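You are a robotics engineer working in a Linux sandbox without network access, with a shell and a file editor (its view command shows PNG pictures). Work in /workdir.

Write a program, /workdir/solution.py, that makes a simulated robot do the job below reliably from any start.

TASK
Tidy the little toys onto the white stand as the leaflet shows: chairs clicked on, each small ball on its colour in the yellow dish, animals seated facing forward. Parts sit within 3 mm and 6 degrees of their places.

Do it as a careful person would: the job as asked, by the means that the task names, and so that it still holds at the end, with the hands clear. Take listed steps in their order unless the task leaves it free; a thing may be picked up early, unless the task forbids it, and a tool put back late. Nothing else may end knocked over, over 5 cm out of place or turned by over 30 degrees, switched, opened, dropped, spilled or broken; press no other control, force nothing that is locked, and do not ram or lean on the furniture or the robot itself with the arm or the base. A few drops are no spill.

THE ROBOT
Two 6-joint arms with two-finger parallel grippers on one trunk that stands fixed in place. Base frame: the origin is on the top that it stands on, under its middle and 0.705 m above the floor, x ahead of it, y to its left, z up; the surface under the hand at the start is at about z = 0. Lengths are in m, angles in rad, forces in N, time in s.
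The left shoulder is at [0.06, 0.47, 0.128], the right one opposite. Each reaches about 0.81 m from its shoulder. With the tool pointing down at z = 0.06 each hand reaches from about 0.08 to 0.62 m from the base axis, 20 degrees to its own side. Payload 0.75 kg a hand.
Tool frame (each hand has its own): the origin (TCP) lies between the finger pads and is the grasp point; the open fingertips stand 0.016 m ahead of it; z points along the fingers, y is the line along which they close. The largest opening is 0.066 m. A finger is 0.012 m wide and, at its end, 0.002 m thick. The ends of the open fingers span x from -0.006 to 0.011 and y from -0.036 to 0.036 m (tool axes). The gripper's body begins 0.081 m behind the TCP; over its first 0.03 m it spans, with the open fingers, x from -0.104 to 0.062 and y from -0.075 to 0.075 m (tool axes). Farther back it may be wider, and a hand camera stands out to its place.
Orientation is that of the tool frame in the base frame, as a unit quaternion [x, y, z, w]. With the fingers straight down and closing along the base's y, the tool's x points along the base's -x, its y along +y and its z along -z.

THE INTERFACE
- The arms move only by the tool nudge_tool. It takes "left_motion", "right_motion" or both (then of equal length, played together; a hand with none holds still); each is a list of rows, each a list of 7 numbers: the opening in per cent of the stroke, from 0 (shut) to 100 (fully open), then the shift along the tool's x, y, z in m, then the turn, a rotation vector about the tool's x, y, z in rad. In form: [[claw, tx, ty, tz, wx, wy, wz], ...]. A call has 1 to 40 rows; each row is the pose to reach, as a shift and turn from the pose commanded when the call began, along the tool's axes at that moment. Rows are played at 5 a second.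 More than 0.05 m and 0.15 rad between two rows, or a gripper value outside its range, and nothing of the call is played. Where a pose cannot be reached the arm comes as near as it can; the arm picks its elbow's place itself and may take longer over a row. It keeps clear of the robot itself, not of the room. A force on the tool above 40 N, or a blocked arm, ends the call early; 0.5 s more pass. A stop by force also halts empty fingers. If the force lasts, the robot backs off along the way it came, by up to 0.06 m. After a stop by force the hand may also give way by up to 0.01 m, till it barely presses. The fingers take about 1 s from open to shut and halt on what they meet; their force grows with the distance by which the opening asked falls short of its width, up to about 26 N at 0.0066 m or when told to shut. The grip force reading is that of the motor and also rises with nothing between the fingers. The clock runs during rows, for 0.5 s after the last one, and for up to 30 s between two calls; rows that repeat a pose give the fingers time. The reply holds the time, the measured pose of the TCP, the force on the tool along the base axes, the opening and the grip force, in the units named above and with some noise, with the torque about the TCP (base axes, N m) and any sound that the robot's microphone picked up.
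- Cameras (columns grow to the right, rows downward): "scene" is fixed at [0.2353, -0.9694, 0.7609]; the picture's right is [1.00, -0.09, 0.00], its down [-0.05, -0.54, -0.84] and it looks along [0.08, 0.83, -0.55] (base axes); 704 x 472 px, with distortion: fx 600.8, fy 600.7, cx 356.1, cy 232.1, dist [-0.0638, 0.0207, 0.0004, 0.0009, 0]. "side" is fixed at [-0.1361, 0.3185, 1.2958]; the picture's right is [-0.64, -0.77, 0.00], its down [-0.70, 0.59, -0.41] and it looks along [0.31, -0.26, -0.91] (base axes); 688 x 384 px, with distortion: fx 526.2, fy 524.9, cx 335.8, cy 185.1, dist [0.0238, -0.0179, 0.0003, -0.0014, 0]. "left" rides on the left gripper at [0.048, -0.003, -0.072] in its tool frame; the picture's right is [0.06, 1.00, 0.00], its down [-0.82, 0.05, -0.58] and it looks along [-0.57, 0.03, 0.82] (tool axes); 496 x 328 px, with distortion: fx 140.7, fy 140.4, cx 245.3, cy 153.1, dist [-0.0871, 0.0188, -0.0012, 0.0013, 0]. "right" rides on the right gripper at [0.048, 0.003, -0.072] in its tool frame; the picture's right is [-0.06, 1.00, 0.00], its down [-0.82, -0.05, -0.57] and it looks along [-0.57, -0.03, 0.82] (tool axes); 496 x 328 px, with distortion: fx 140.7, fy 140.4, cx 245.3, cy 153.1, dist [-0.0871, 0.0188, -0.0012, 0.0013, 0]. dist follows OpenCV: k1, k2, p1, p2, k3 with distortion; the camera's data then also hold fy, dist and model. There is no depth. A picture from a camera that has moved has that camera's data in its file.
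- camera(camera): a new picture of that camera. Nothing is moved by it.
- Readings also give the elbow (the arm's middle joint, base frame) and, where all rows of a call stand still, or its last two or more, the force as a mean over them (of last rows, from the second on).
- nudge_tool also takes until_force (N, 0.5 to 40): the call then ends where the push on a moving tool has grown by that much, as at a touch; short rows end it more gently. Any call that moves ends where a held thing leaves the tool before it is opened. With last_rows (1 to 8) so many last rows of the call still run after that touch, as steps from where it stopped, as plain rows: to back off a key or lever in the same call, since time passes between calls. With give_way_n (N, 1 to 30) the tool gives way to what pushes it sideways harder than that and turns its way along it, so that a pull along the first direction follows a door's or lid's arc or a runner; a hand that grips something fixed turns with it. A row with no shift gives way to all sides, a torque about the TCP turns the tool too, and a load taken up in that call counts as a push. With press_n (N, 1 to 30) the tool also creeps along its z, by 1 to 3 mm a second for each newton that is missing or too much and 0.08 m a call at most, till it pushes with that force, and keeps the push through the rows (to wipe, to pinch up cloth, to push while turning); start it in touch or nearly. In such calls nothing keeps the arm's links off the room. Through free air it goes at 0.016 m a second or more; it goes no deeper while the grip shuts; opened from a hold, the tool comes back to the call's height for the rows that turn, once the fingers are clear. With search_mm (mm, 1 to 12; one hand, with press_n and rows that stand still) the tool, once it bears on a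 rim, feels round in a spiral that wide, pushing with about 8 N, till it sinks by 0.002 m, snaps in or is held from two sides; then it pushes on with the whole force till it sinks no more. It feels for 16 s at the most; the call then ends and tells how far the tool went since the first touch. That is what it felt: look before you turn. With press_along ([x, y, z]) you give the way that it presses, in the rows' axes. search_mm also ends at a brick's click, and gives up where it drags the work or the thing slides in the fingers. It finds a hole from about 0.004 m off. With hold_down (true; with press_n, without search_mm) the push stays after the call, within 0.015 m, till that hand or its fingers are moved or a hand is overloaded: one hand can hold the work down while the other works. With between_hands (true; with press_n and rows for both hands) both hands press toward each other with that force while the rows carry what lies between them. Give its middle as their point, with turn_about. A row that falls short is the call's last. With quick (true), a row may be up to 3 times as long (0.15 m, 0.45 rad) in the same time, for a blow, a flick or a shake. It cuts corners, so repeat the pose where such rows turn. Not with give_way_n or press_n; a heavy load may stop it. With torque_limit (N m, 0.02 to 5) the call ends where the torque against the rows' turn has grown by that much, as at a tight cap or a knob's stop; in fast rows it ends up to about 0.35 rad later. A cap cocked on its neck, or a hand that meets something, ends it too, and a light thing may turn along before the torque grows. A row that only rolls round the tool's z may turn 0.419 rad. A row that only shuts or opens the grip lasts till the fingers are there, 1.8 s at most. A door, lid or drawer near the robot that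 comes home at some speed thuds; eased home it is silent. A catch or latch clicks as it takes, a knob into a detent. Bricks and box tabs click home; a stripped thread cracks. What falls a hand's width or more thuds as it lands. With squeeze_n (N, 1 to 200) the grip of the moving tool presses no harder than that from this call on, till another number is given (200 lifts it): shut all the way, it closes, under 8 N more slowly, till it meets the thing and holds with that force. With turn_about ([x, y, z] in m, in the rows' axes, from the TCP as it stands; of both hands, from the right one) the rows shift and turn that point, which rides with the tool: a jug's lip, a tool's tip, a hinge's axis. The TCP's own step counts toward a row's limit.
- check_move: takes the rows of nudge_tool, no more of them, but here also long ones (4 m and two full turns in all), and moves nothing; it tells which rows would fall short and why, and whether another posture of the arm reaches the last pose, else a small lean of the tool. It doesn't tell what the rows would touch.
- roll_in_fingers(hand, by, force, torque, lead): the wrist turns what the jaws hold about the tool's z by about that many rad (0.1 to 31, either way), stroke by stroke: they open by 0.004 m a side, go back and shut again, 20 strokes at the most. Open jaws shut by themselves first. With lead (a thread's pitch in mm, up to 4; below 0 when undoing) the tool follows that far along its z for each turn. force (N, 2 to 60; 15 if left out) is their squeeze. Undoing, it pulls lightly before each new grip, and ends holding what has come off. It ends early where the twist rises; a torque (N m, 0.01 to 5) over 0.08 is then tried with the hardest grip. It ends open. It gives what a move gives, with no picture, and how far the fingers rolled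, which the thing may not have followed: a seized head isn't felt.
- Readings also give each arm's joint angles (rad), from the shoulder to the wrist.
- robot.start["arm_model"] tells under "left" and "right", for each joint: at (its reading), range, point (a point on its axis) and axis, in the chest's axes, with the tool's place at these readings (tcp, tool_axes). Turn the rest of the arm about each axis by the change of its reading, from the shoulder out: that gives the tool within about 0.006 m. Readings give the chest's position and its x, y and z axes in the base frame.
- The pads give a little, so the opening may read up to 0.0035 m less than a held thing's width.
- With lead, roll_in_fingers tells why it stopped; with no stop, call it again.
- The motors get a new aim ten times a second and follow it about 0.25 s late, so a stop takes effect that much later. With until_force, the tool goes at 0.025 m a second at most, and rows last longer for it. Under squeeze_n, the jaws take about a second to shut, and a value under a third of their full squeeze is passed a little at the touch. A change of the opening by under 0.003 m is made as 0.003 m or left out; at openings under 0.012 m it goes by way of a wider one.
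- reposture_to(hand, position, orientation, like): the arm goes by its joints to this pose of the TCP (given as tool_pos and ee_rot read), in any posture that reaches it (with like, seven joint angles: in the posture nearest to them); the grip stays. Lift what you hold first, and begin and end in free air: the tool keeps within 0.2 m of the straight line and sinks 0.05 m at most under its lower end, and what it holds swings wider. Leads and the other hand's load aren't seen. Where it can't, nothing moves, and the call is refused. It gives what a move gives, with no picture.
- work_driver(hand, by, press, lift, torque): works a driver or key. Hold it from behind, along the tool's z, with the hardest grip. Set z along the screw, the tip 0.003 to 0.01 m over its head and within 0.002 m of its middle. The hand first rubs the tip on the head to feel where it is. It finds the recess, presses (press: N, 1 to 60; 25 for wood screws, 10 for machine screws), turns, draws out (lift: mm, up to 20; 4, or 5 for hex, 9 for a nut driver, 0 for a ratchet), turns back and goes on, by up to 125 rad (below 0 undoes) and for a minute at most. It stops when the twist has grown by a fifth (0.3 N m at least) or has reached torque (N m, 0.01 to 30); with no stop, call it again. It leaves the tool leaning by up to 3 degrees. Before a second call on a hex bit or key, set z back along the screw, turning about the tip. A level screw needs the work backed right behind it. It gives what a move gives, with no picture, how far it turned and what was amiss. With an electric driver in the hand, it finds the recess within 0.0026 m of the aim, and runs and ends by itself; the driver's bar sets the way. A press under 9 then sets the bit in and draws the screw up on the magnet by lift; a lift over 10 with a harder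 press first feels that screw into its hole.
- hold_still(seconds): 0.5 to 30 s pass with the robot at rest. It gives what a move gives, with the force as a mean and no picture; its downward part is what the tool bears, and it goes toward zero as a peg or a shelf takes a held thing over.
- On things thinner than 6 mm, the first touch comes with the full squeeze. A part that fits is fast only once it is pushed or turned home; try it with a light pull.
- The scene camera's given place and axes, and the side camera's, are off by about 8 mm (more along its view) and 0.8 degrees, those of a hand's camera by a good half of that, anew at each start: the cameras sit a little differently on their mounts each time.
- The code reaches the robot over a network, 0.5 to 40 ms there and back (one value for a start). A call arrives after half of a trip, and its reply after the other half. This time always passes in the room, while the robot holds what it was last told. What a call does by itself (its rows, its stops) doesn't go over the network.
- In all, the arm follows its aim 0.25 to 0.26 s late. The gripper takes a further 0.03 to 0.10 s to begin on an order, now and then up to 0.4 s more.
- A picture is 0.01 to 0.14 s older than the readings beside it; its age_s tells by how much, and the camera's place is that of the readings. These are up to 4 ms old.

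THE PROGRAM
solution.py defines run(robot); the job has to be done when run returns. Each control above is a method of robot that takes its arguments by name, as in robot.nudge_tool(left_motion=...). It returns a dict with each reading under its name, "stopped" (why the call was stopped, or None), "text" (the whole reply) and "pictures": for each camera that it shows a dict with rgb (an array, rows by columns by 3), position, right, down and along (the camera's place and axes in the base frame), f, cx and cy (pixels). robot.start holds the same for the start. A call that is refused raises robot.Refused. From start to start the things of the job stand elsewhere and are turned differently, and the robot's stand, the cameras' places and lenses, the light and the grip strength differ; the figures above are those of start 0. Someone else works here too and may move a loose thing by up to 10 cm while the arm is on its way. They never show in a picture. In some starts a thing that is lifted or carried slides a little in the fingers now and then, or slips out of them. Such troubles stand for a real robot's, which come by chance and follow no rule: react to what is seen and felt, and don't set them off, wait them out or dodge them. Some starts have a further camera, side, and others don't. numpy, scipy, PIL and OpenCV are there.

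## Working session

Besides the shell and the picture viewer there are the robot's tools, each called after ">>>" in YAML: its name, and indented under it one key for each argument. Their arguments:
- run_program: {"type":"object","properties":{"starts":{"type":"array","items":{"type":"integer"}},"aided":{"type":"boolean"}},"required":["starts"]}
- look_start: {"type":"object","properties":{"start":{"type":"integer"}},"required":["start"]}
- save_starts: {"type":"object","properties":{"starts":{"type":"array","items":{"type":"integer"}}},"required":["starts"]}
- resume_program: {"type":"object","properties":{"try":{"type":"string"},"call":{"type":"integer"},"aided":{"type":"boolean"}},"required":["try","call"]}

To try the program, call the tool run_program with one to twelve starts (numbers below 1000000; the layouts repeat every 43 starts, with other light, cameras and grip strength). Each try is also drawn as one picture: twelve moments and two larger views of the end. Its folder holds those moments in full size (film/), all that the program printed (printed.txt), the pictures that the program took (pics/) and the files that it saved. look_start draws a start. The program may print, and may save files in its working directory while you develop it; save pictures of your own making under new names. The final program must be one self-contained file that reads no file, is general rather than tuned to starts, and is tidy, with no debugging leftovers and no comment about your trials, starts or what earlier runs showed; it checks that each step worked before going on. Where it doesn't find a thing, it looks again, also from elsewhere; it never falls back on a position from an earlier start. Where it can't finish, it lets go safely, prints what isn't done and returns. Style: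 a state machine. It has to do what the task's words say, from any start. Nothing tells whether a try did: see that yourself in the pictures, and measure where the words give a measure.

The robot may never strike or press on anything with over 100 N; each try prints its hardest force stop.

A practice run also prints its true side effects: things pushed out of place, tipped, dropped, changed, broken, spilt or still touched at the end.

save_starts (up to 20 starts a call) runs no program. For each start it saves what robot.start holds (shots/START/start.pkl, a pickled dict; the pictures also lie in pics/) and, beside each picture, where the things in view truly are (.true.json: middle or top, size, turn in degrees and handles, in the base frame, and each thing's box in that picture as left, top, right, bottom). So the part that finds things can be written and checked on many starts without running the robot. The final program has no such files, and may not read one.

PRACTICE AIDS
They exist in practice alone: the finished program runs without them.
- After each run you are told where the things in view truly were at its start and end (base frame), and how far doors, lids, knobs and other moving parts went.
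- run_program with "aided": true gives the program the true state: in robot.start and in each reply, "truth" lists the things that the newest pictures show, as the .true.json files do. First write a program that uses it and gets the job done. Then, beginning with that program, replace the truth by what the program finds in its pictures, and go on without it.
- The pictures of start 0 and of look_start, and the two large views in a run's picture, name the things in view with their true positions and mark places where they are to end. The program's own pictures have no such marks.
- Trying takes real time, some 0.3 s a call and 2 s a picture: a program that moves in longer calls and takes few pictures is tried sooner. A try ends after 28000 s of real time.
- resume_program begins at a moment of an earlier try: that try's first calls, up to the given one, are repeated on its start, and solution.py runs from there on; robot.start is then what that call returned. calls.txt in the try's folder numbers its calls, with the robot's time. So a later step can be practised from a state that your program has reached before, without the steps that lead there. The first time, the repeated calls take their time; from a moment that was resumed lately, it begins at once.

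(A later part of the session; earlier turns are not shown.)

>>> run_program:
  starts: [3,8]
  aided: true

```text
start 3: the program ran to its end; ended at 197 s after 159 calls; force stops 0; side effects: none; picture: runs/006_start3/film.png
truly, at the start (base frame, m): white toy stand middle [0.345, 0.122, 0.022], turned 89.0 degrees; little yellow dish middle [0.267, 0.409, 0.017], turned -66.0 degrees; small pink spiky ball middle [0.241, -0.164, 0.029], turned 162.0 degrees; small blue spiky ball middle [0.463, -0.132, 0.029], turned -164.0 degrees; small green spiky ball middle [0.306, -0.087, 0.029], turned -82.0 degrees; little brown bear middle [0.197, -0.013, 0.037], turned -127.0 degrees; little white rabbit middle [0.493, 0.023, 0.047], turned -86.0 degrees; little red chair middle [0.26, 0.265, 0.028], turned 105.0 degrees; little blue chair middle [0.166, 0.176, 0.023], turned -6.0 degrees; tray of little toys middle [0.35, -0.122, 0.007], turned -90.0 degrees; green stacking ring middle [0.365, -0.265, 0.009], turned -90.0 degrees; yellow stacking ring middle [0.5, -0.275, 0.061], turned -90.0 degrees; orange stacking ring middle [0.5, -0.275, 0.043], turned -90.0 degrees; red stacking ring middle [0.5, -0.275, 0.025], turned -90.0 degrees; tray of little chairs middle [0.266, 0.359, 0.007], turned -91.0 degrees; blue stacking ring middle [0.285, -0.32, 0.009], turned -90.0 degrees
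truly, at the end (base frame, m): white toy stand middle [0.345, 0.122, 0.022], turned 89.0 degrees; little yellow dish middle [0.267, 0.409, 0.017], turned -66.0 degrees; small pink spiky ball middle [0.241, -0.164, 0.029], turned 162.0 degrees; small blue spiky ball middle [0.463, -0.132, 0.029], turned -164.0 degrees; small green spiky ball middle [0.306, -0.087, 0.029], turned -82.0 degrees; little brown bear middle [0.197, -0.013, 0.037], turned -127.0 degrees; little white rabbit middle [0.493, 0.023, 0.047], turned -86.0 degrees; little red chair middle [0.26, 0.265, 0.028], turned 105.0 degrees; little blue chair middle [0.166, 0.176, 0.023], turned -6.0 degrees; tray of little toys middle [0.35, -0.122, 0.007], turned -90.0 degrees; blue cylinder block middle [0.308, -0.443, 0.019], turned -73.0 degrees; red cube block middle [0.33, -0.39, 0.016], turned -90.0 degrees; yellow triangle block middle [0.335, -0.493, 0.019], turned -56.0 degrees; blue stacking ring middle [0.285, -0.32, 0.009], turned -90.0 degrees; green hexagon block middle [0.308, -0.549, 0.019], turned -39.0 degrees; shape sorter lid middle [0.463, -0.465, 0.089], turned to -0.0 degrees (shut 0.0, open 115.0)
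truly, parts that move: shape sorter lid turns from 0 (shut) to 115 (open) degrees: -0 at the start, -0 to -0 on the way, -0 at the end; left birch drawer slides from 0 (shut) to 304 (open) mm: 0 at the start, 0 to 0 on the way, 0 at the end
 0.1   0.3 -10.9   1.    8.9  -0.1] lag [ -1.6 -14.6  -2.9   3.5   3.7   0.2] perr [-0.3  1.  -3.1]
fine 8 3 e0 [  0.1   0.3 -10.9   1.    8.9  -0.1] e [ 0.7 -0.  -7.   0.3  2.6  0.7] lag [ -0.1  -7.3 -15.    2.1   7.6   0.7] perr [-0.3  1.3 -2.1]
fine 8 4 e0 [ 0.7 -0.  -7.   0.3  2.6  0.7] e [-0.8  1.3 -2.  -0.   0.7 -0.8] lag [  2.7  -2.3 -17.    1.    8.3  -0.4] perr [-0.5  0.1  0. ]
fine 9 0 e0 [10.9 -5.4 -1.   0.   6.4 10.9] e [ 1.1 -6.8  9.5 -0.5 -9.8  3.2] lag [  4.6 -26.8  -7.6   0.1  -1.5   7.2] perr [ 0.6 -0.1 -0.5]
fine 9 1 e0 [ 1.1 -6.8  9.5 -0.5 -9.8  3.2] e [ 0.6 -1.4 -3.7 -1.   6.8  2.8] lag [  5.1 -28.3   4.3  -1.    1.8   9.9] perr [ 0.3 -0.3 -1.8]
fine 9 2 e0 [ 0.6 -1.4 -3.7 -1.   6.8  2.8] e [-2.8  0.8 -4.2  1.   1.7 -1. ] lag [  2.4 -13.4 -12.2   0.5   6.7   4. ] perr [-1.3  0.1 -0.9]
fine 9 3 e0 [-2.8  0.8 -4.2  1.   1.7 -1. ] e [-1.2  0.5  7.1  1.5 -2.2 -1.4] lag [-4.7 -6.2 -5.   1.8  1.2  0.6] perr [ 0.5 -1.3  2.3]
fine 9 4 e0 [-1.2  0.5  7.1  1.5 -2.2 -1.4] e [ 3.  -0.2  4.2  0.5  3.2 -1.1] lag [-1.7 -3.3 12.2  1.3 -1.8 -0.8] perr [ 2.2 -0.7  1.1]
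fine 10 0 e0 [ 2.7 -2.2 11.3  0.5 -1.9 -1.4] e [ 0.2 -1.7  3.  -1.   0.4  0.4] lag [  3.7 -21.7  15.2  -0.3  -0.5  -0. ] perr [ 0.3 -0.8  0.1]
fine 10 1 e0 [ 0.2 -1.7  3.  -1.   0.4  0.4] e [-0.1 -1.1 -4.8 -1.5  0.4  0.2] lag [  1.8 -22.8  10.4  -1.7   0.2   0.2] perr [-0.9  0.8 -1.9]
fine 10 2 e0 [-0.1 -1.1 -4.8 -1.5  0.4  0.2] e [-1.  -1.4  4.2  3.5 -0.8  0.3] lag [ -0.1 -12.8  -3.8   2.7  -0.7   0.4] perr [ 0.6 -0.7  0.6]
fine 10 3 e0 [-1.  -1.4  4.2  3.5 -0.8  0.3] e [-1.  -2.1 -2.2  2.   0.8 -3.4] lag [-4.5 -8.5  5.8  4.7  0.4 -3.2] perr [-0.3  0.3 -1.6]
fine 10 4 e0 [-1.  -2.1 -2.2  2.   0.8 -3.4] e [-0.3 -1.6 11.  -1.  -7.7 -4.1] lag [ -4.8 -21.6   3.    3.7  -7.4  -8.1] perr [ 0.3 -1.3  2.5]
fine 11 0 e0 [-10.1   1.8   0.3  -1.   -0.3 -13.9] e [-0.1 -7.2  0.6 -3.2  0.1  6.5] lag [-4.9 12.8  2.1 -1.3 -3.6 -1.7] perr [-0.5 -0.4 -3.3]
fine 11 1 e0 [-0.1 -7.2  0.6 -3.2  0.1  6.5] e [-0.7 -6.4 -1.8  0.9 -5.2 -0.9] lag [ -3.2 -26.4  -0.8  -1.1  -7.    3.1] perr [-0.9  1.3 -3.6]
fine 11 2 e0 [-0.7 -6.4 -1.8  0.9 -5.2 -0.9] e [-0.3 -6.5 10.3  2.1 -7.2 -6.7] lag [ -3.8 -32.9   2.3   1.5 -14.2  -5.2] perr [ 0.8 -0.8 -0.1]
fine 11 3 e0 [-0.3 -6.5 10.3  2.1 -7.2 -6.7] e [0.8 0.2 5.9 0.1 5.6 0.8] lag [ -1.1 -32.8  13.9   2.1  -8.6  -4.3] perr [ 1.7 -2.   1.8]
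fine 11 4 e0 [0.8 0.2 5.9 0.1 5.6 0.8] e [-3.1  1.5 -3.6  1.3 -4.   0.6] lag [  0.4 -14.9  10.3   2.4   1.   -1.6] perr [-1.9  0.9 -0.4]

start 8: the program ran to its end; ended at 164 s after 143 calls; force stops 0; side effects: none; picture: runs/006_start8/film.png
truly, at the start (base frame, m): white toy stand middle [0.378, 0.067, 0.022], turned 87.0 degrees; little yellow dish middle [0.28, 0.375, 0.017], turned -65.0 degrees; small pink spiky ball middle [0.269, -0.163, 0.029], turned -48.0 degrees; small blue spiky ball middle [0.472, -0.21, 0.029], turned 87.0 degrees; small green spiky ball middle [0.398, -0.123, 0.029], turned 132.0 degrees; little brown bear middle [0.405, -0.203, 0.042], turned -75.0 degrees; little white rabbit middle [0.21, -0.001, 0.047], turned 88.0 degrees; little red chair middle [0.193, 0.139, 0.023], turned -8.0 degrees; little blue chair middle [0.236, 0.245, 0.028], turned -110.0 degrees; tray of little toys middle [0.35, -0.172, 0.007], turned -90.0 degrees; green stacking ring middle [0.365, -0.315, 0.009], turned -90.0 degrees; yellow stacking ring middle [0.5, -0.325, 0.061], turned -90.0 degrees; blue stacking ring middle [0.285, -0.37, 0.009], turned -90.0 degrees; orange stacking ring middle [0.5, -0.325, 0.043], turned -90.0 degrees; tray of little chairs middle [0.28, 0.325, 0.007], turned -90.0 degrees; red stacking ring middle [0.5, -0.325, 0.025], turned -90.0 degrees
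truly, at the end (base frame, m): white toy stand middle [0.378, 0.067, 0.022], turned 87.0 degrees; little yellow dish middle [0.275, 0.345, 0.017], turned -65.0 degrees; small pink spiky ball middle [0.269, -0.163, 0.029], turned -48.0 degrees; small blue spiky ball middle [0.472, -0.21, 0.029], turned 87.0 degrees; small green spiky ball middle [0.398, -0.123, 0.029], turned 132.0 degrees; little brown bear middle [0.405, -0.203, 0.042], turned -75.0 degrees; little white rabbit middle [0.21, -0.001, 0.047], turned 88.0 degrees; little red chair middle [0.193, 0.139, 0.023], turned -8.0 degrees; little blue chair middle [0.236, 0.245, 0.028], turned -110.0 degrees; blue stacking ring middle [0.285, -0.37, 0.009], turned -90.0 degrees; blue cylinder block middle [0.308, -0.493, 0.019], turned -73.0 degrees; red cube block middle [0.33, -0.44, 0.016], turned -90.0 degrees; tray of little toys middle [0.35, -0.172, 0.007], turned -90.0 degrees; yellow triangle block middle [0.335, -0.543, 0.019], turned -56.0 degrees; tray of little chairs middle [0.28, 0.325, 0.007], turned -90.0 degrees; green stacking ring middle [0.365, -0.315, 0.009], turned -90.0 degrees
truly, parts that move: shape sorter lid turns from 0 (shut) to 115 (open) degrees: -0 at the start, -0 to -0 on the way, -0 at the end; left birch drawer slides from 0 (shut) to 304 (open) mm: 0 at the start, 0 to 0 on the way, 0 at the end
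-0.1] lag [ -1.8 -28.4  -4.7   6.1  -0.2  -1.7] perr [-0.9 -1.8  1.1]
fine 8 3 e0 [-5.3  0.3  3.3  4.2  1.2 -0.1] e [-1.1  0.2  5.5 -1.  -4.  -0.9] lag [ -4.6 -13.9  13.5   5.   -4.1  -1.7] perr [-0.3 -0.9  1.7]
fine 8 4 e0 [-1.1  0.2  5.5 -1.  -4.  -0.9] e [ 1.1  0.7 -6.8 -0.4 -1.1 -0.8] lag [-3.5 -6.3  6.7  2.1 -6.1 -1.7] perr [-0.6  1.9 -1.7]
fine 9 0 e0 [12.8 -6.  -5.8 -0.4  4.6 10.9] e [ -1.9  -6.2  13.5   1.3 -13.5  -4.2] lag [  1.6 -26.2   5.5   2.3  -8.5  -0.2] perr [-0.2 -0.9  1. ]
fine 9 1 e0 [ -1.9  -6.2  13.5   1.3 -13.5  -4.2] e [ 1.9 -2.4  1.9  1.8  1.5 -0.4] lag [ -1.6 -28.6   9.9   2.9  -7.   -4.4] perr [ 1.5 -0.  -0.6]
fine 9 2 e0 [ 1.9 -2.4  1.9  1.8  1.5 -0.4] e [-1.6  0.2 -2.3  2.8  1.3 -0.1] lag [  1.9 -28.3   7.6   4.2  -2.2  -2.3] perr [-0.3  0.2 -0.6]
fine 9 3 e0 [-1.6  0.2 -2.3  2.8  1.3 -0.1] e [ 1.1  0.3 -1.4 -1.8  0.1  5.4] lag [ -2.4 -13.8  -9.4   2.5  -1.    4.2] perr [-0.   0.4 -0.3]
fine 9 4 e0 [ 1.1  0.3 -1.4 -1.8  0.1  5.4] e [-1.3 -0.4  2.9 -1.  -0.7  0.8] lag [ 2.2 -7.4 -6.5  0.2 -1.2  5.1] perr [-0.4 -0.9  0.6]
fine 10 0 e0 [-1.7 -2.4  9.9 -1.  -5.8  0.5] e [ 1.6 -2.4 -5.  -1.5  2.  -2.1] lag [ -1.9 -22.4   3.   -1.4  -3.    0.4] perr [-0.1  1.  -2.6]
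fine 10 1 e0 [ 1.6 -2.4 -5.  -1.5  2.  -2.1] e [-0.7 -2.3  6.7  1.8 -3.4 -1. ] lag [  2.8 -24.7  -1.3   1.1  -4.9  -0.8] perr [ 0.5 -0.9  0.9]
fine 10 2 e0 [-0.7 -2.3  6.7  1.8 -3.4 -1. ] e [ 0.6 -0.2 -0.5  2.8 -0.1  2. ] lag [ -2.9 -24.9   7.5   3.3  -5.1   1.6] perr [ 0.6  0.5 -0.2]
fine 10 3 e0 [ 0.6 -0.2 -0.5  2.8 -0.1  2. ] e [-0.5  0.6 -1.   1.  -1.3 -0.7] lag [  3.  -11.9   2.8   4.3  -3.9   0.2] perr [-0.3  0.4 -0. ]
fine 10 4 e0 [-0.5  0.6 -1.   1.  -1.3 -0.7] e [-1.3  1.1 -1.1  2.8 -0.7 -1.8] lag [ 0.2 -4.9  0.3  4.9 -2.6 -1.7] perr [-0.3  0.3  0.2]
fine 11 0 e0 [-11.1   4.5 -11.9   2.8   6.6 -11.6] e [  1.3 -12.3   5.   -4.6  -4.7   4.1] lag [-2.2  7.7 -3.   0.4  0.3  0.1] perr [-0.1 -0.3 -4.4]
fine 11 1 e0 [  1.3 -12.3   5.   -4.6  -4.7   4.1] e [ -0.5 -11.4   7.    4.4  -6.9  -1.4] lag [  3.  -31.4  15.    2.4 -11.9   2.6] perr [ 0.7  0.1 -3.4]
fine 11 2 e0 [ -0.5 -11.4   7.    4.4  -6.9  -1.4] e [ 1.2  0.5 -1.8  2.1 -2.2  2.8] lag [ -2.3 -30.9  13.2   4.5 -14.1   4.1] perr [ 0.4  1.3 -0.3]
fine 11 3 e0 [ 1.2  0.5 -1.8  2.1 -2.2  2.8] e [ 0.4  0.2  8.3 -0.6  0.5  2.5] lag [  3.9 -15.3   0.3   3.9 -13.7   4.6] perr [ 1.2 -1.8  2.5]
fine 11 4 e0 [ 0.4  0.2  8.3 -0.6  0.5  2.5] e [0.6 1.2 1.9 1.4 2.4 2.3] lag [ 2.6 -6.4  9.9  3.4 -4.4  4.6] perr [ 1.  -0.5  1.1]
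```

```bash
cd /workdir; grep -v fine runs/006_start3/printed.txt | cut -c1-60 | grep -v move; python3 - <<'E'
import pickle,cv2,numpy as np
for s,name in((3,'little brown bear'),(8,'little white rabbit')):
    L=pickle.load(open(f'runs/006_start{s}/log.pkl','rb'))['log']
    T=[]
    for e in L:
        if e['what']=='look' and e['tag']==name:
            im=e['r']['pictures']['left']['rgb'][40:150,195:305,::-1]
            im=cv2.resize(im,None,fx=3,fy=3,interpolation=cv2.INTER_CUBIC)
            T.append(np.clip(im*(235/np.percentile(im,99.5)),0,255).astype('uint8'))
    print(len(T))
    while len(T)%6:T.append(T[0]*0)
    cv2.imwrite(f'v/o{s}.png',np.vstack([np.hstack(T[i:i+6]) for i in range(0,len(T),6)]))
E
```

```text
little brown bear 0 0
little brown bear 25 7
little brown bear 50 5
little blue chair 0 0
little blue chair 40 0
little yellow dish 0 4
little yellow dish 35 4
white toy stand 0 6
white toy stand 25 6
12
6
```

View /workdir/v/o3.png

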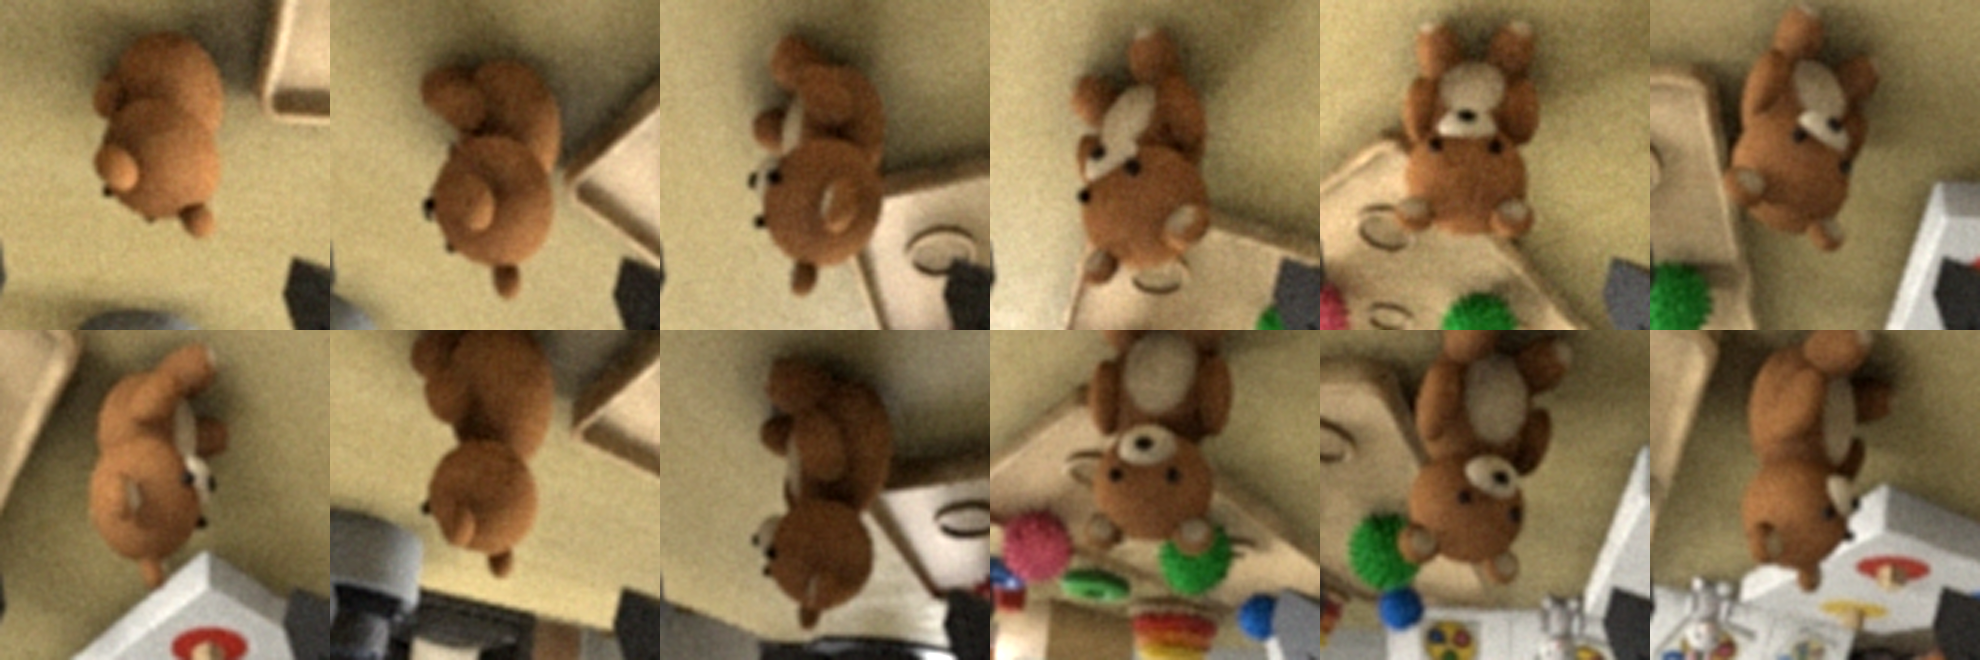

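View /workdir/v/o8.png

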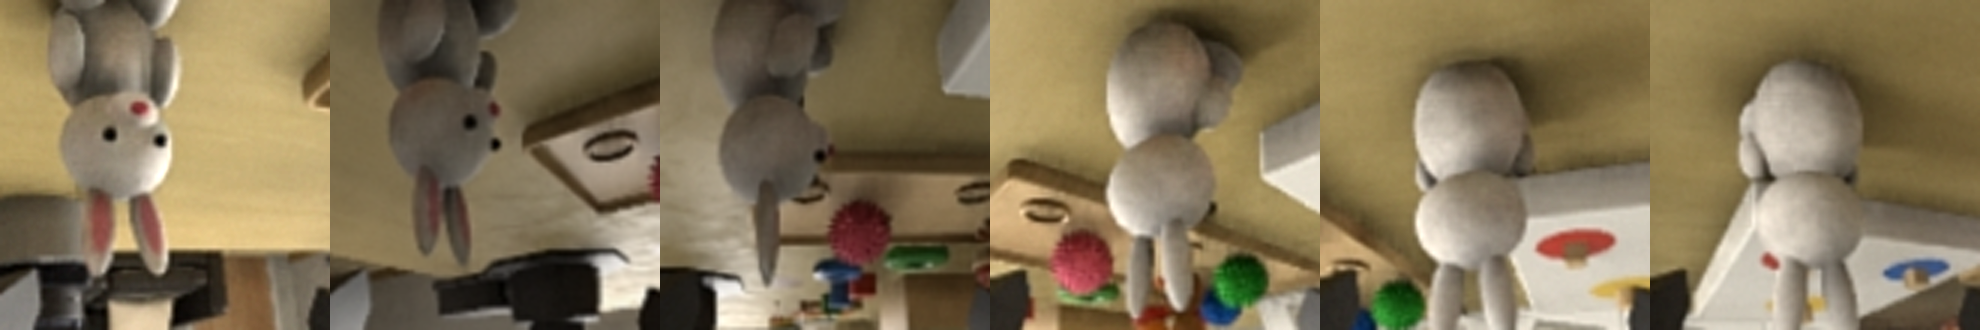

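```bash
cd /workdir && cat > dev/data.py <<'E'
import pickle,json,glob,cv2,numpy as np
from scipy.spatial.transform import Rotation as Rot
NAMES={'stand':'white toy stand','dish':'little yellow dish','red chair':'little red chair','blue chair':'little blue chair','pink ball':'small pink spiky ball','blue ball':'small blue spiky ball','green ball':'small green spiky ball','bear':'little brown bear','rabbit':'little white rabbit'}
def start(s): return pickle.load(open(f'/workdir/shots/{s}/start.pkl','rb'))
def things(s):
    T={}
    for f in sorted(glob.glob(f'/workdir/shots/{s}/pics/*.true.json')):
        for t in json.load(open(f))['things']: T[t['name']]=t
    return T
def tpose(t):
    M=np.eye(4);M[:3,:3]=Rot.from_euler('z',t['yaw'],degrees=True).as_matrix();M[:3,3]=t['centre']
    if 'ball' not in t['name']: M[2,3]=t['foot_top_z'][0]
    else: M[:3,:3]=np.eye(3)
    return M
def proj(p,P):
    R=np.array([p['right'],p['down'],p['along']]);X=(P-p['position'])@R.T
    K=np.array([[p['f'],0,p['cx']],[0,p['fy'],p['cy']],[0,0,1]])
    return cv2.projectPoints(X.reshape(-1,3),np.zeros(3),np.zeros(3),K,np.array(p['dist']))[0].reshape(P.shape[:-1]+(2,))
E
python3 - <<'E'
import sys;sys.path.insert(0,'dev')
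from data import *
T=[]
L=pickle.load(open('runs/006_start3/log.pkl','rb'))['log']
ex=[e for e in L if e['what']=='look' and e['tag']=='white toy stand'][:6]
src=[(start(0)['pictures']['side'],things(0)),(start(20)['pictures']['side'],things(20))]+[(e['r']['pictures']['left'],things(3)) for e in ex]
for p,th in src:
    M=tpose(th['white toy stand'])
    u,v=np.meshgrid(np.arange(-120,120,.5)/1000,np.arange(140,-140,-.5)/1000)
    P=np.stack([u,v,u*0+.025],-1)@M[:3,:3].T+M[:3,3]
    m=proj(p,P).astype('float32');t=cv2.remap(p['rgb'],m[...,0],m[...,1],cv2.INTER_CUBIC)[...,::-1]
    t=np.clip(t*(235/np.percentile(t,99)),0,255).astype('uint8')
    cv2.rectangle(t,(80,70),(400,490),(0,0,255),1)
    T.append(t)
cv2.imwrite('v/a.png',np.vstack([np.hstack(T[:4]),np.hstack(T[4:])]))
E
```

```text
(no output)
```

View /workdir/v/a.png

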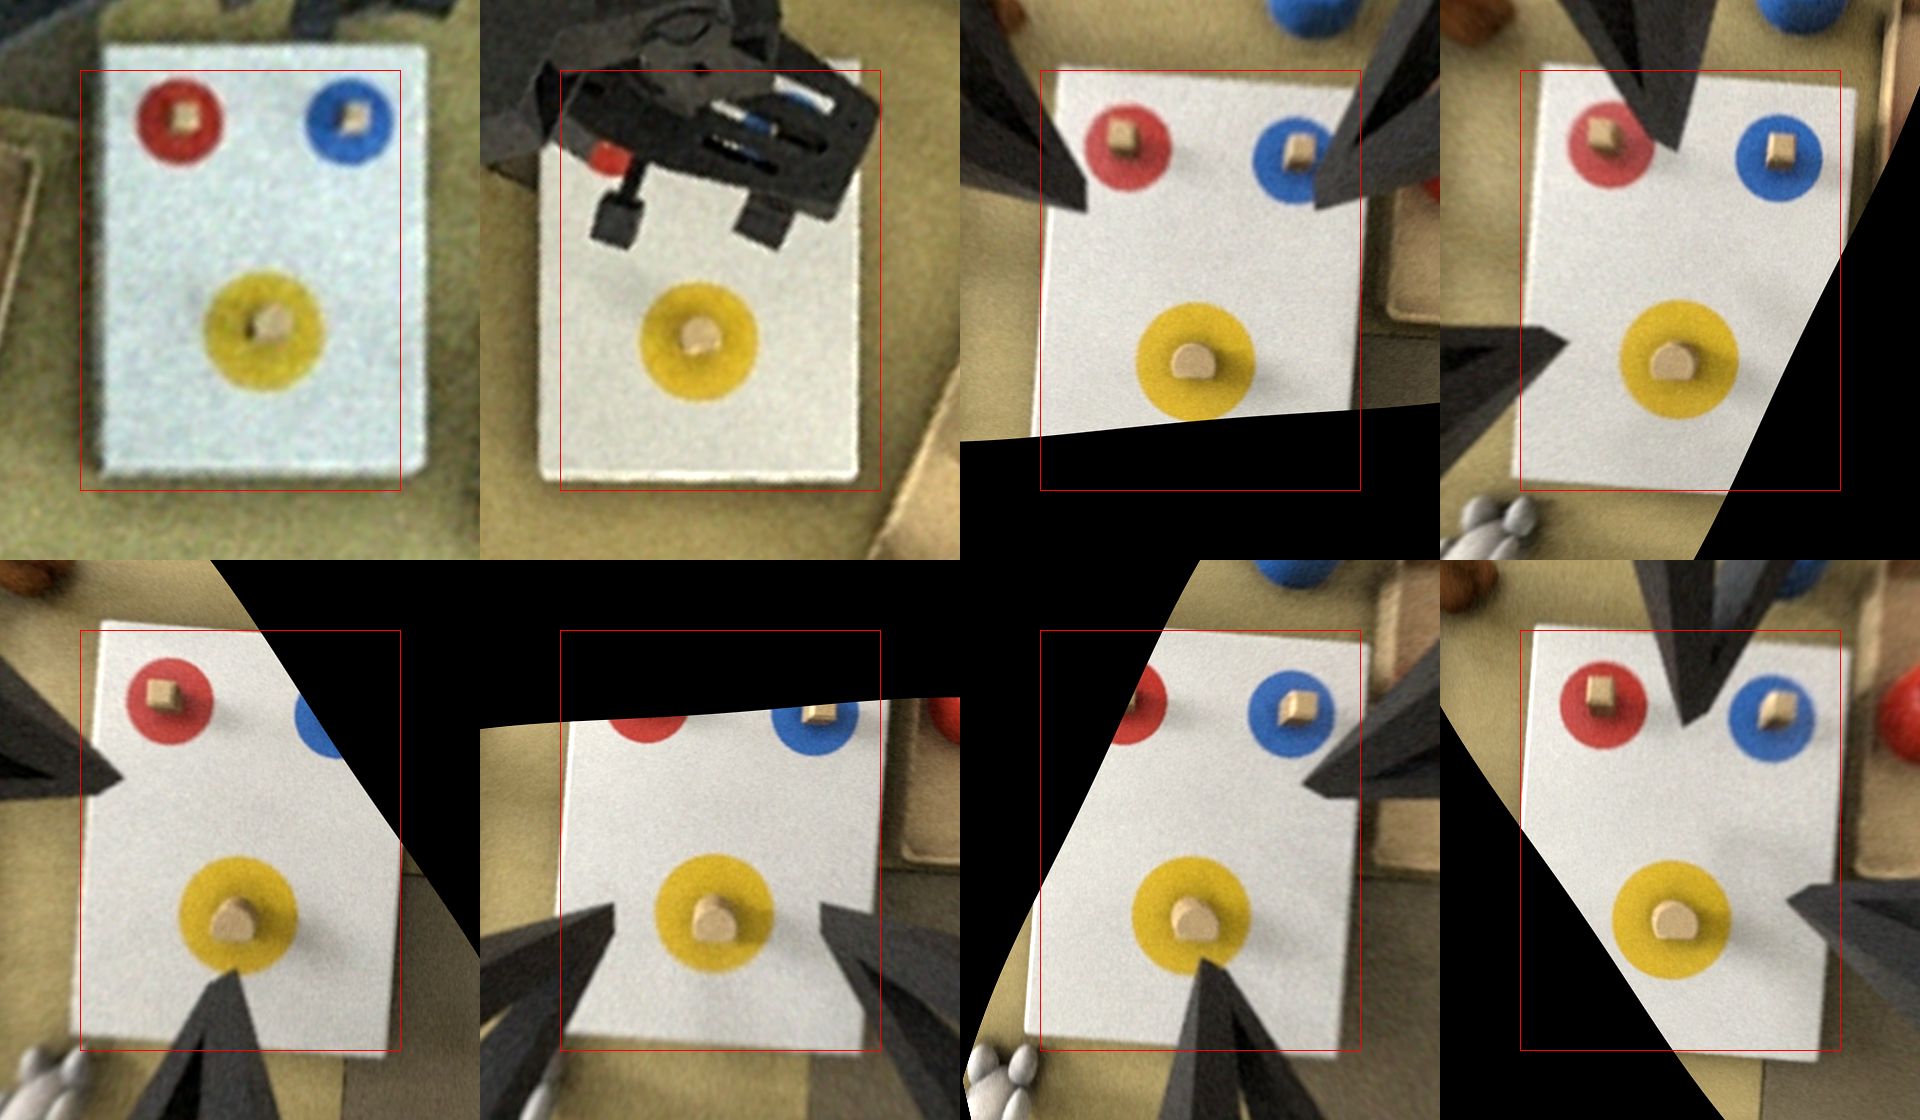

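```bash
cd /workdir && cat > a3.py <<'E'
import sys;sys.path.insert(0,'dev')
from data import *
pts={'white':[('stand',(0,.02,.025)),('stand',(.05,-.07,.025)),('stand',(-.05,-.07,.025)),('stand',(.05,.0,.025))],
'red':[('red chair',(0,0,.02))],'blue':[('blue chair',(0,0,.02))],'bball':[('blue ball',(0,0,0))],'pink':[('pink ball',(0,0,0))],'green':[('green ball',(0,0,0))],
'yellow':[('dish',(0,-.03,.005))],'bear':[('bear',(0,0,.05))],'rabbit':[('rabbit',(0,0,.045))]}
S={k:[] for k in list(pts)+['tray','table']};W=[]
for s in range(46):
    st=start(s);T=things(s)
    for c in('scene','side'):
        p=st['pictures'][c];im=cv2.blur(p['rgb'].astype('float32'),(3,3))
        def at(P):
            u,v=proj(p,np.array([P]))[0]
            if 2<u<im.shape[1]-3 and 2<v<im.shape[0]-3: return im[int(v+.5),int(u+.5)]
        w=[at((tpose(T[NAMES[n]])@np.r_[P,1])[:3]) for n,P in pts['white']];w=[x for x in w if x is not None]
        if not w: continue
        w=max(w,key=sum)
        if w.mean()<70 or np.ptp(w)>.35*w.mean():continue
        W.append(w)
        for k,l in pts.items():
            for n,P in l:
                x=at((tpose(T[NAMES[n]])@np.r_[P,1])[:3])
                if x is not None:S[k].append(np.r_[x,w])
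        for k,P in(('tray',(.36,-.215,.005)),('tray',(.26,-.17,.005)),('table',(.12,-.1,0)),('table',(.22,-.3,0)),('table',(.14,.22,0))):
            x=at(P)
            if x is not None:S[k].append(np.r_[x,w])
cols=dict(white=(128,128,128),red=(0,0,255),blue=(255,0,0),bball=(255,160,0),pink=(200,100,255),green=(0,200,0),yellow=(0,220,220),bear=(0,70,140),rabbit=(0,0,0),tray=(120,170,210),table=(60,140,120))
out=[]
for wb in(0,1):
    im=np.full((800,900,3),255,'uint8')
    for k,v in S.items():
        v=np.array(v);x=v[:,:3]/(v[:,3:]/v[:,3:].mean(1,keepdims=True)) if wb else v[:,:3]
        x=x/x.sum(1,keepdims=True)
        a=(x[:,0]-x[:,1]);b=(x[:,0]+x[:,1])/2-x[:,2]
        for i,j in zip(a,b):cv2.circle(im,(int(450+i*650),int(400-j*650)),3,cols[k],-1)
        if wb:print(k,np.median(x,0).round(3),np.percentile(v[:,:3].mean(1)/v[:,3:].mean(1),[25,50,75]).round(2))
    cv2.line(im,(450,0),(450,800),(0,0,0));cv2.line(im,(0,400),(900,400),(0,0,0));out.append(im)
print(np.percentile(np.array(W).mean(1),[0,10,50,90,100]))
cv2.imwrite('v/a.png',np.hstack(out))
E
python3 a3.py
```

```text
white [0.333 0.333 0.333] [0.94 0.97 1.  ]
red [0.705 0.172 0.123] [0.3  0.34 0.38]
blue [0.132 0.3   0.567] [0.35 0.42 0.47]
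bball [0.102 0.308 0.592] [0.32 0.41 0.5 ]
pink [0.499 0.222 0.277] [0.56 0.67 0.78]
green [0.178 0.618 0.202] [0.28 0.34 0.4 ]
yellow [0.501 0.4   0.097] [0.39 0.43 0.48]
bear [0.475 0.327 0.197] [0.27 0.37 0.48]
rabbit [0.339 0.333 0.329] [0.63 0.77 0.98]
tray [0.401 0.344 0.253] [0.42 0.59 0.69]
table [0.398 0.358 0.244] [0.59 0.65 0.74]
[ 91.92592621 107.69999771 124.92592621 148.65184631 176.96295166]
```

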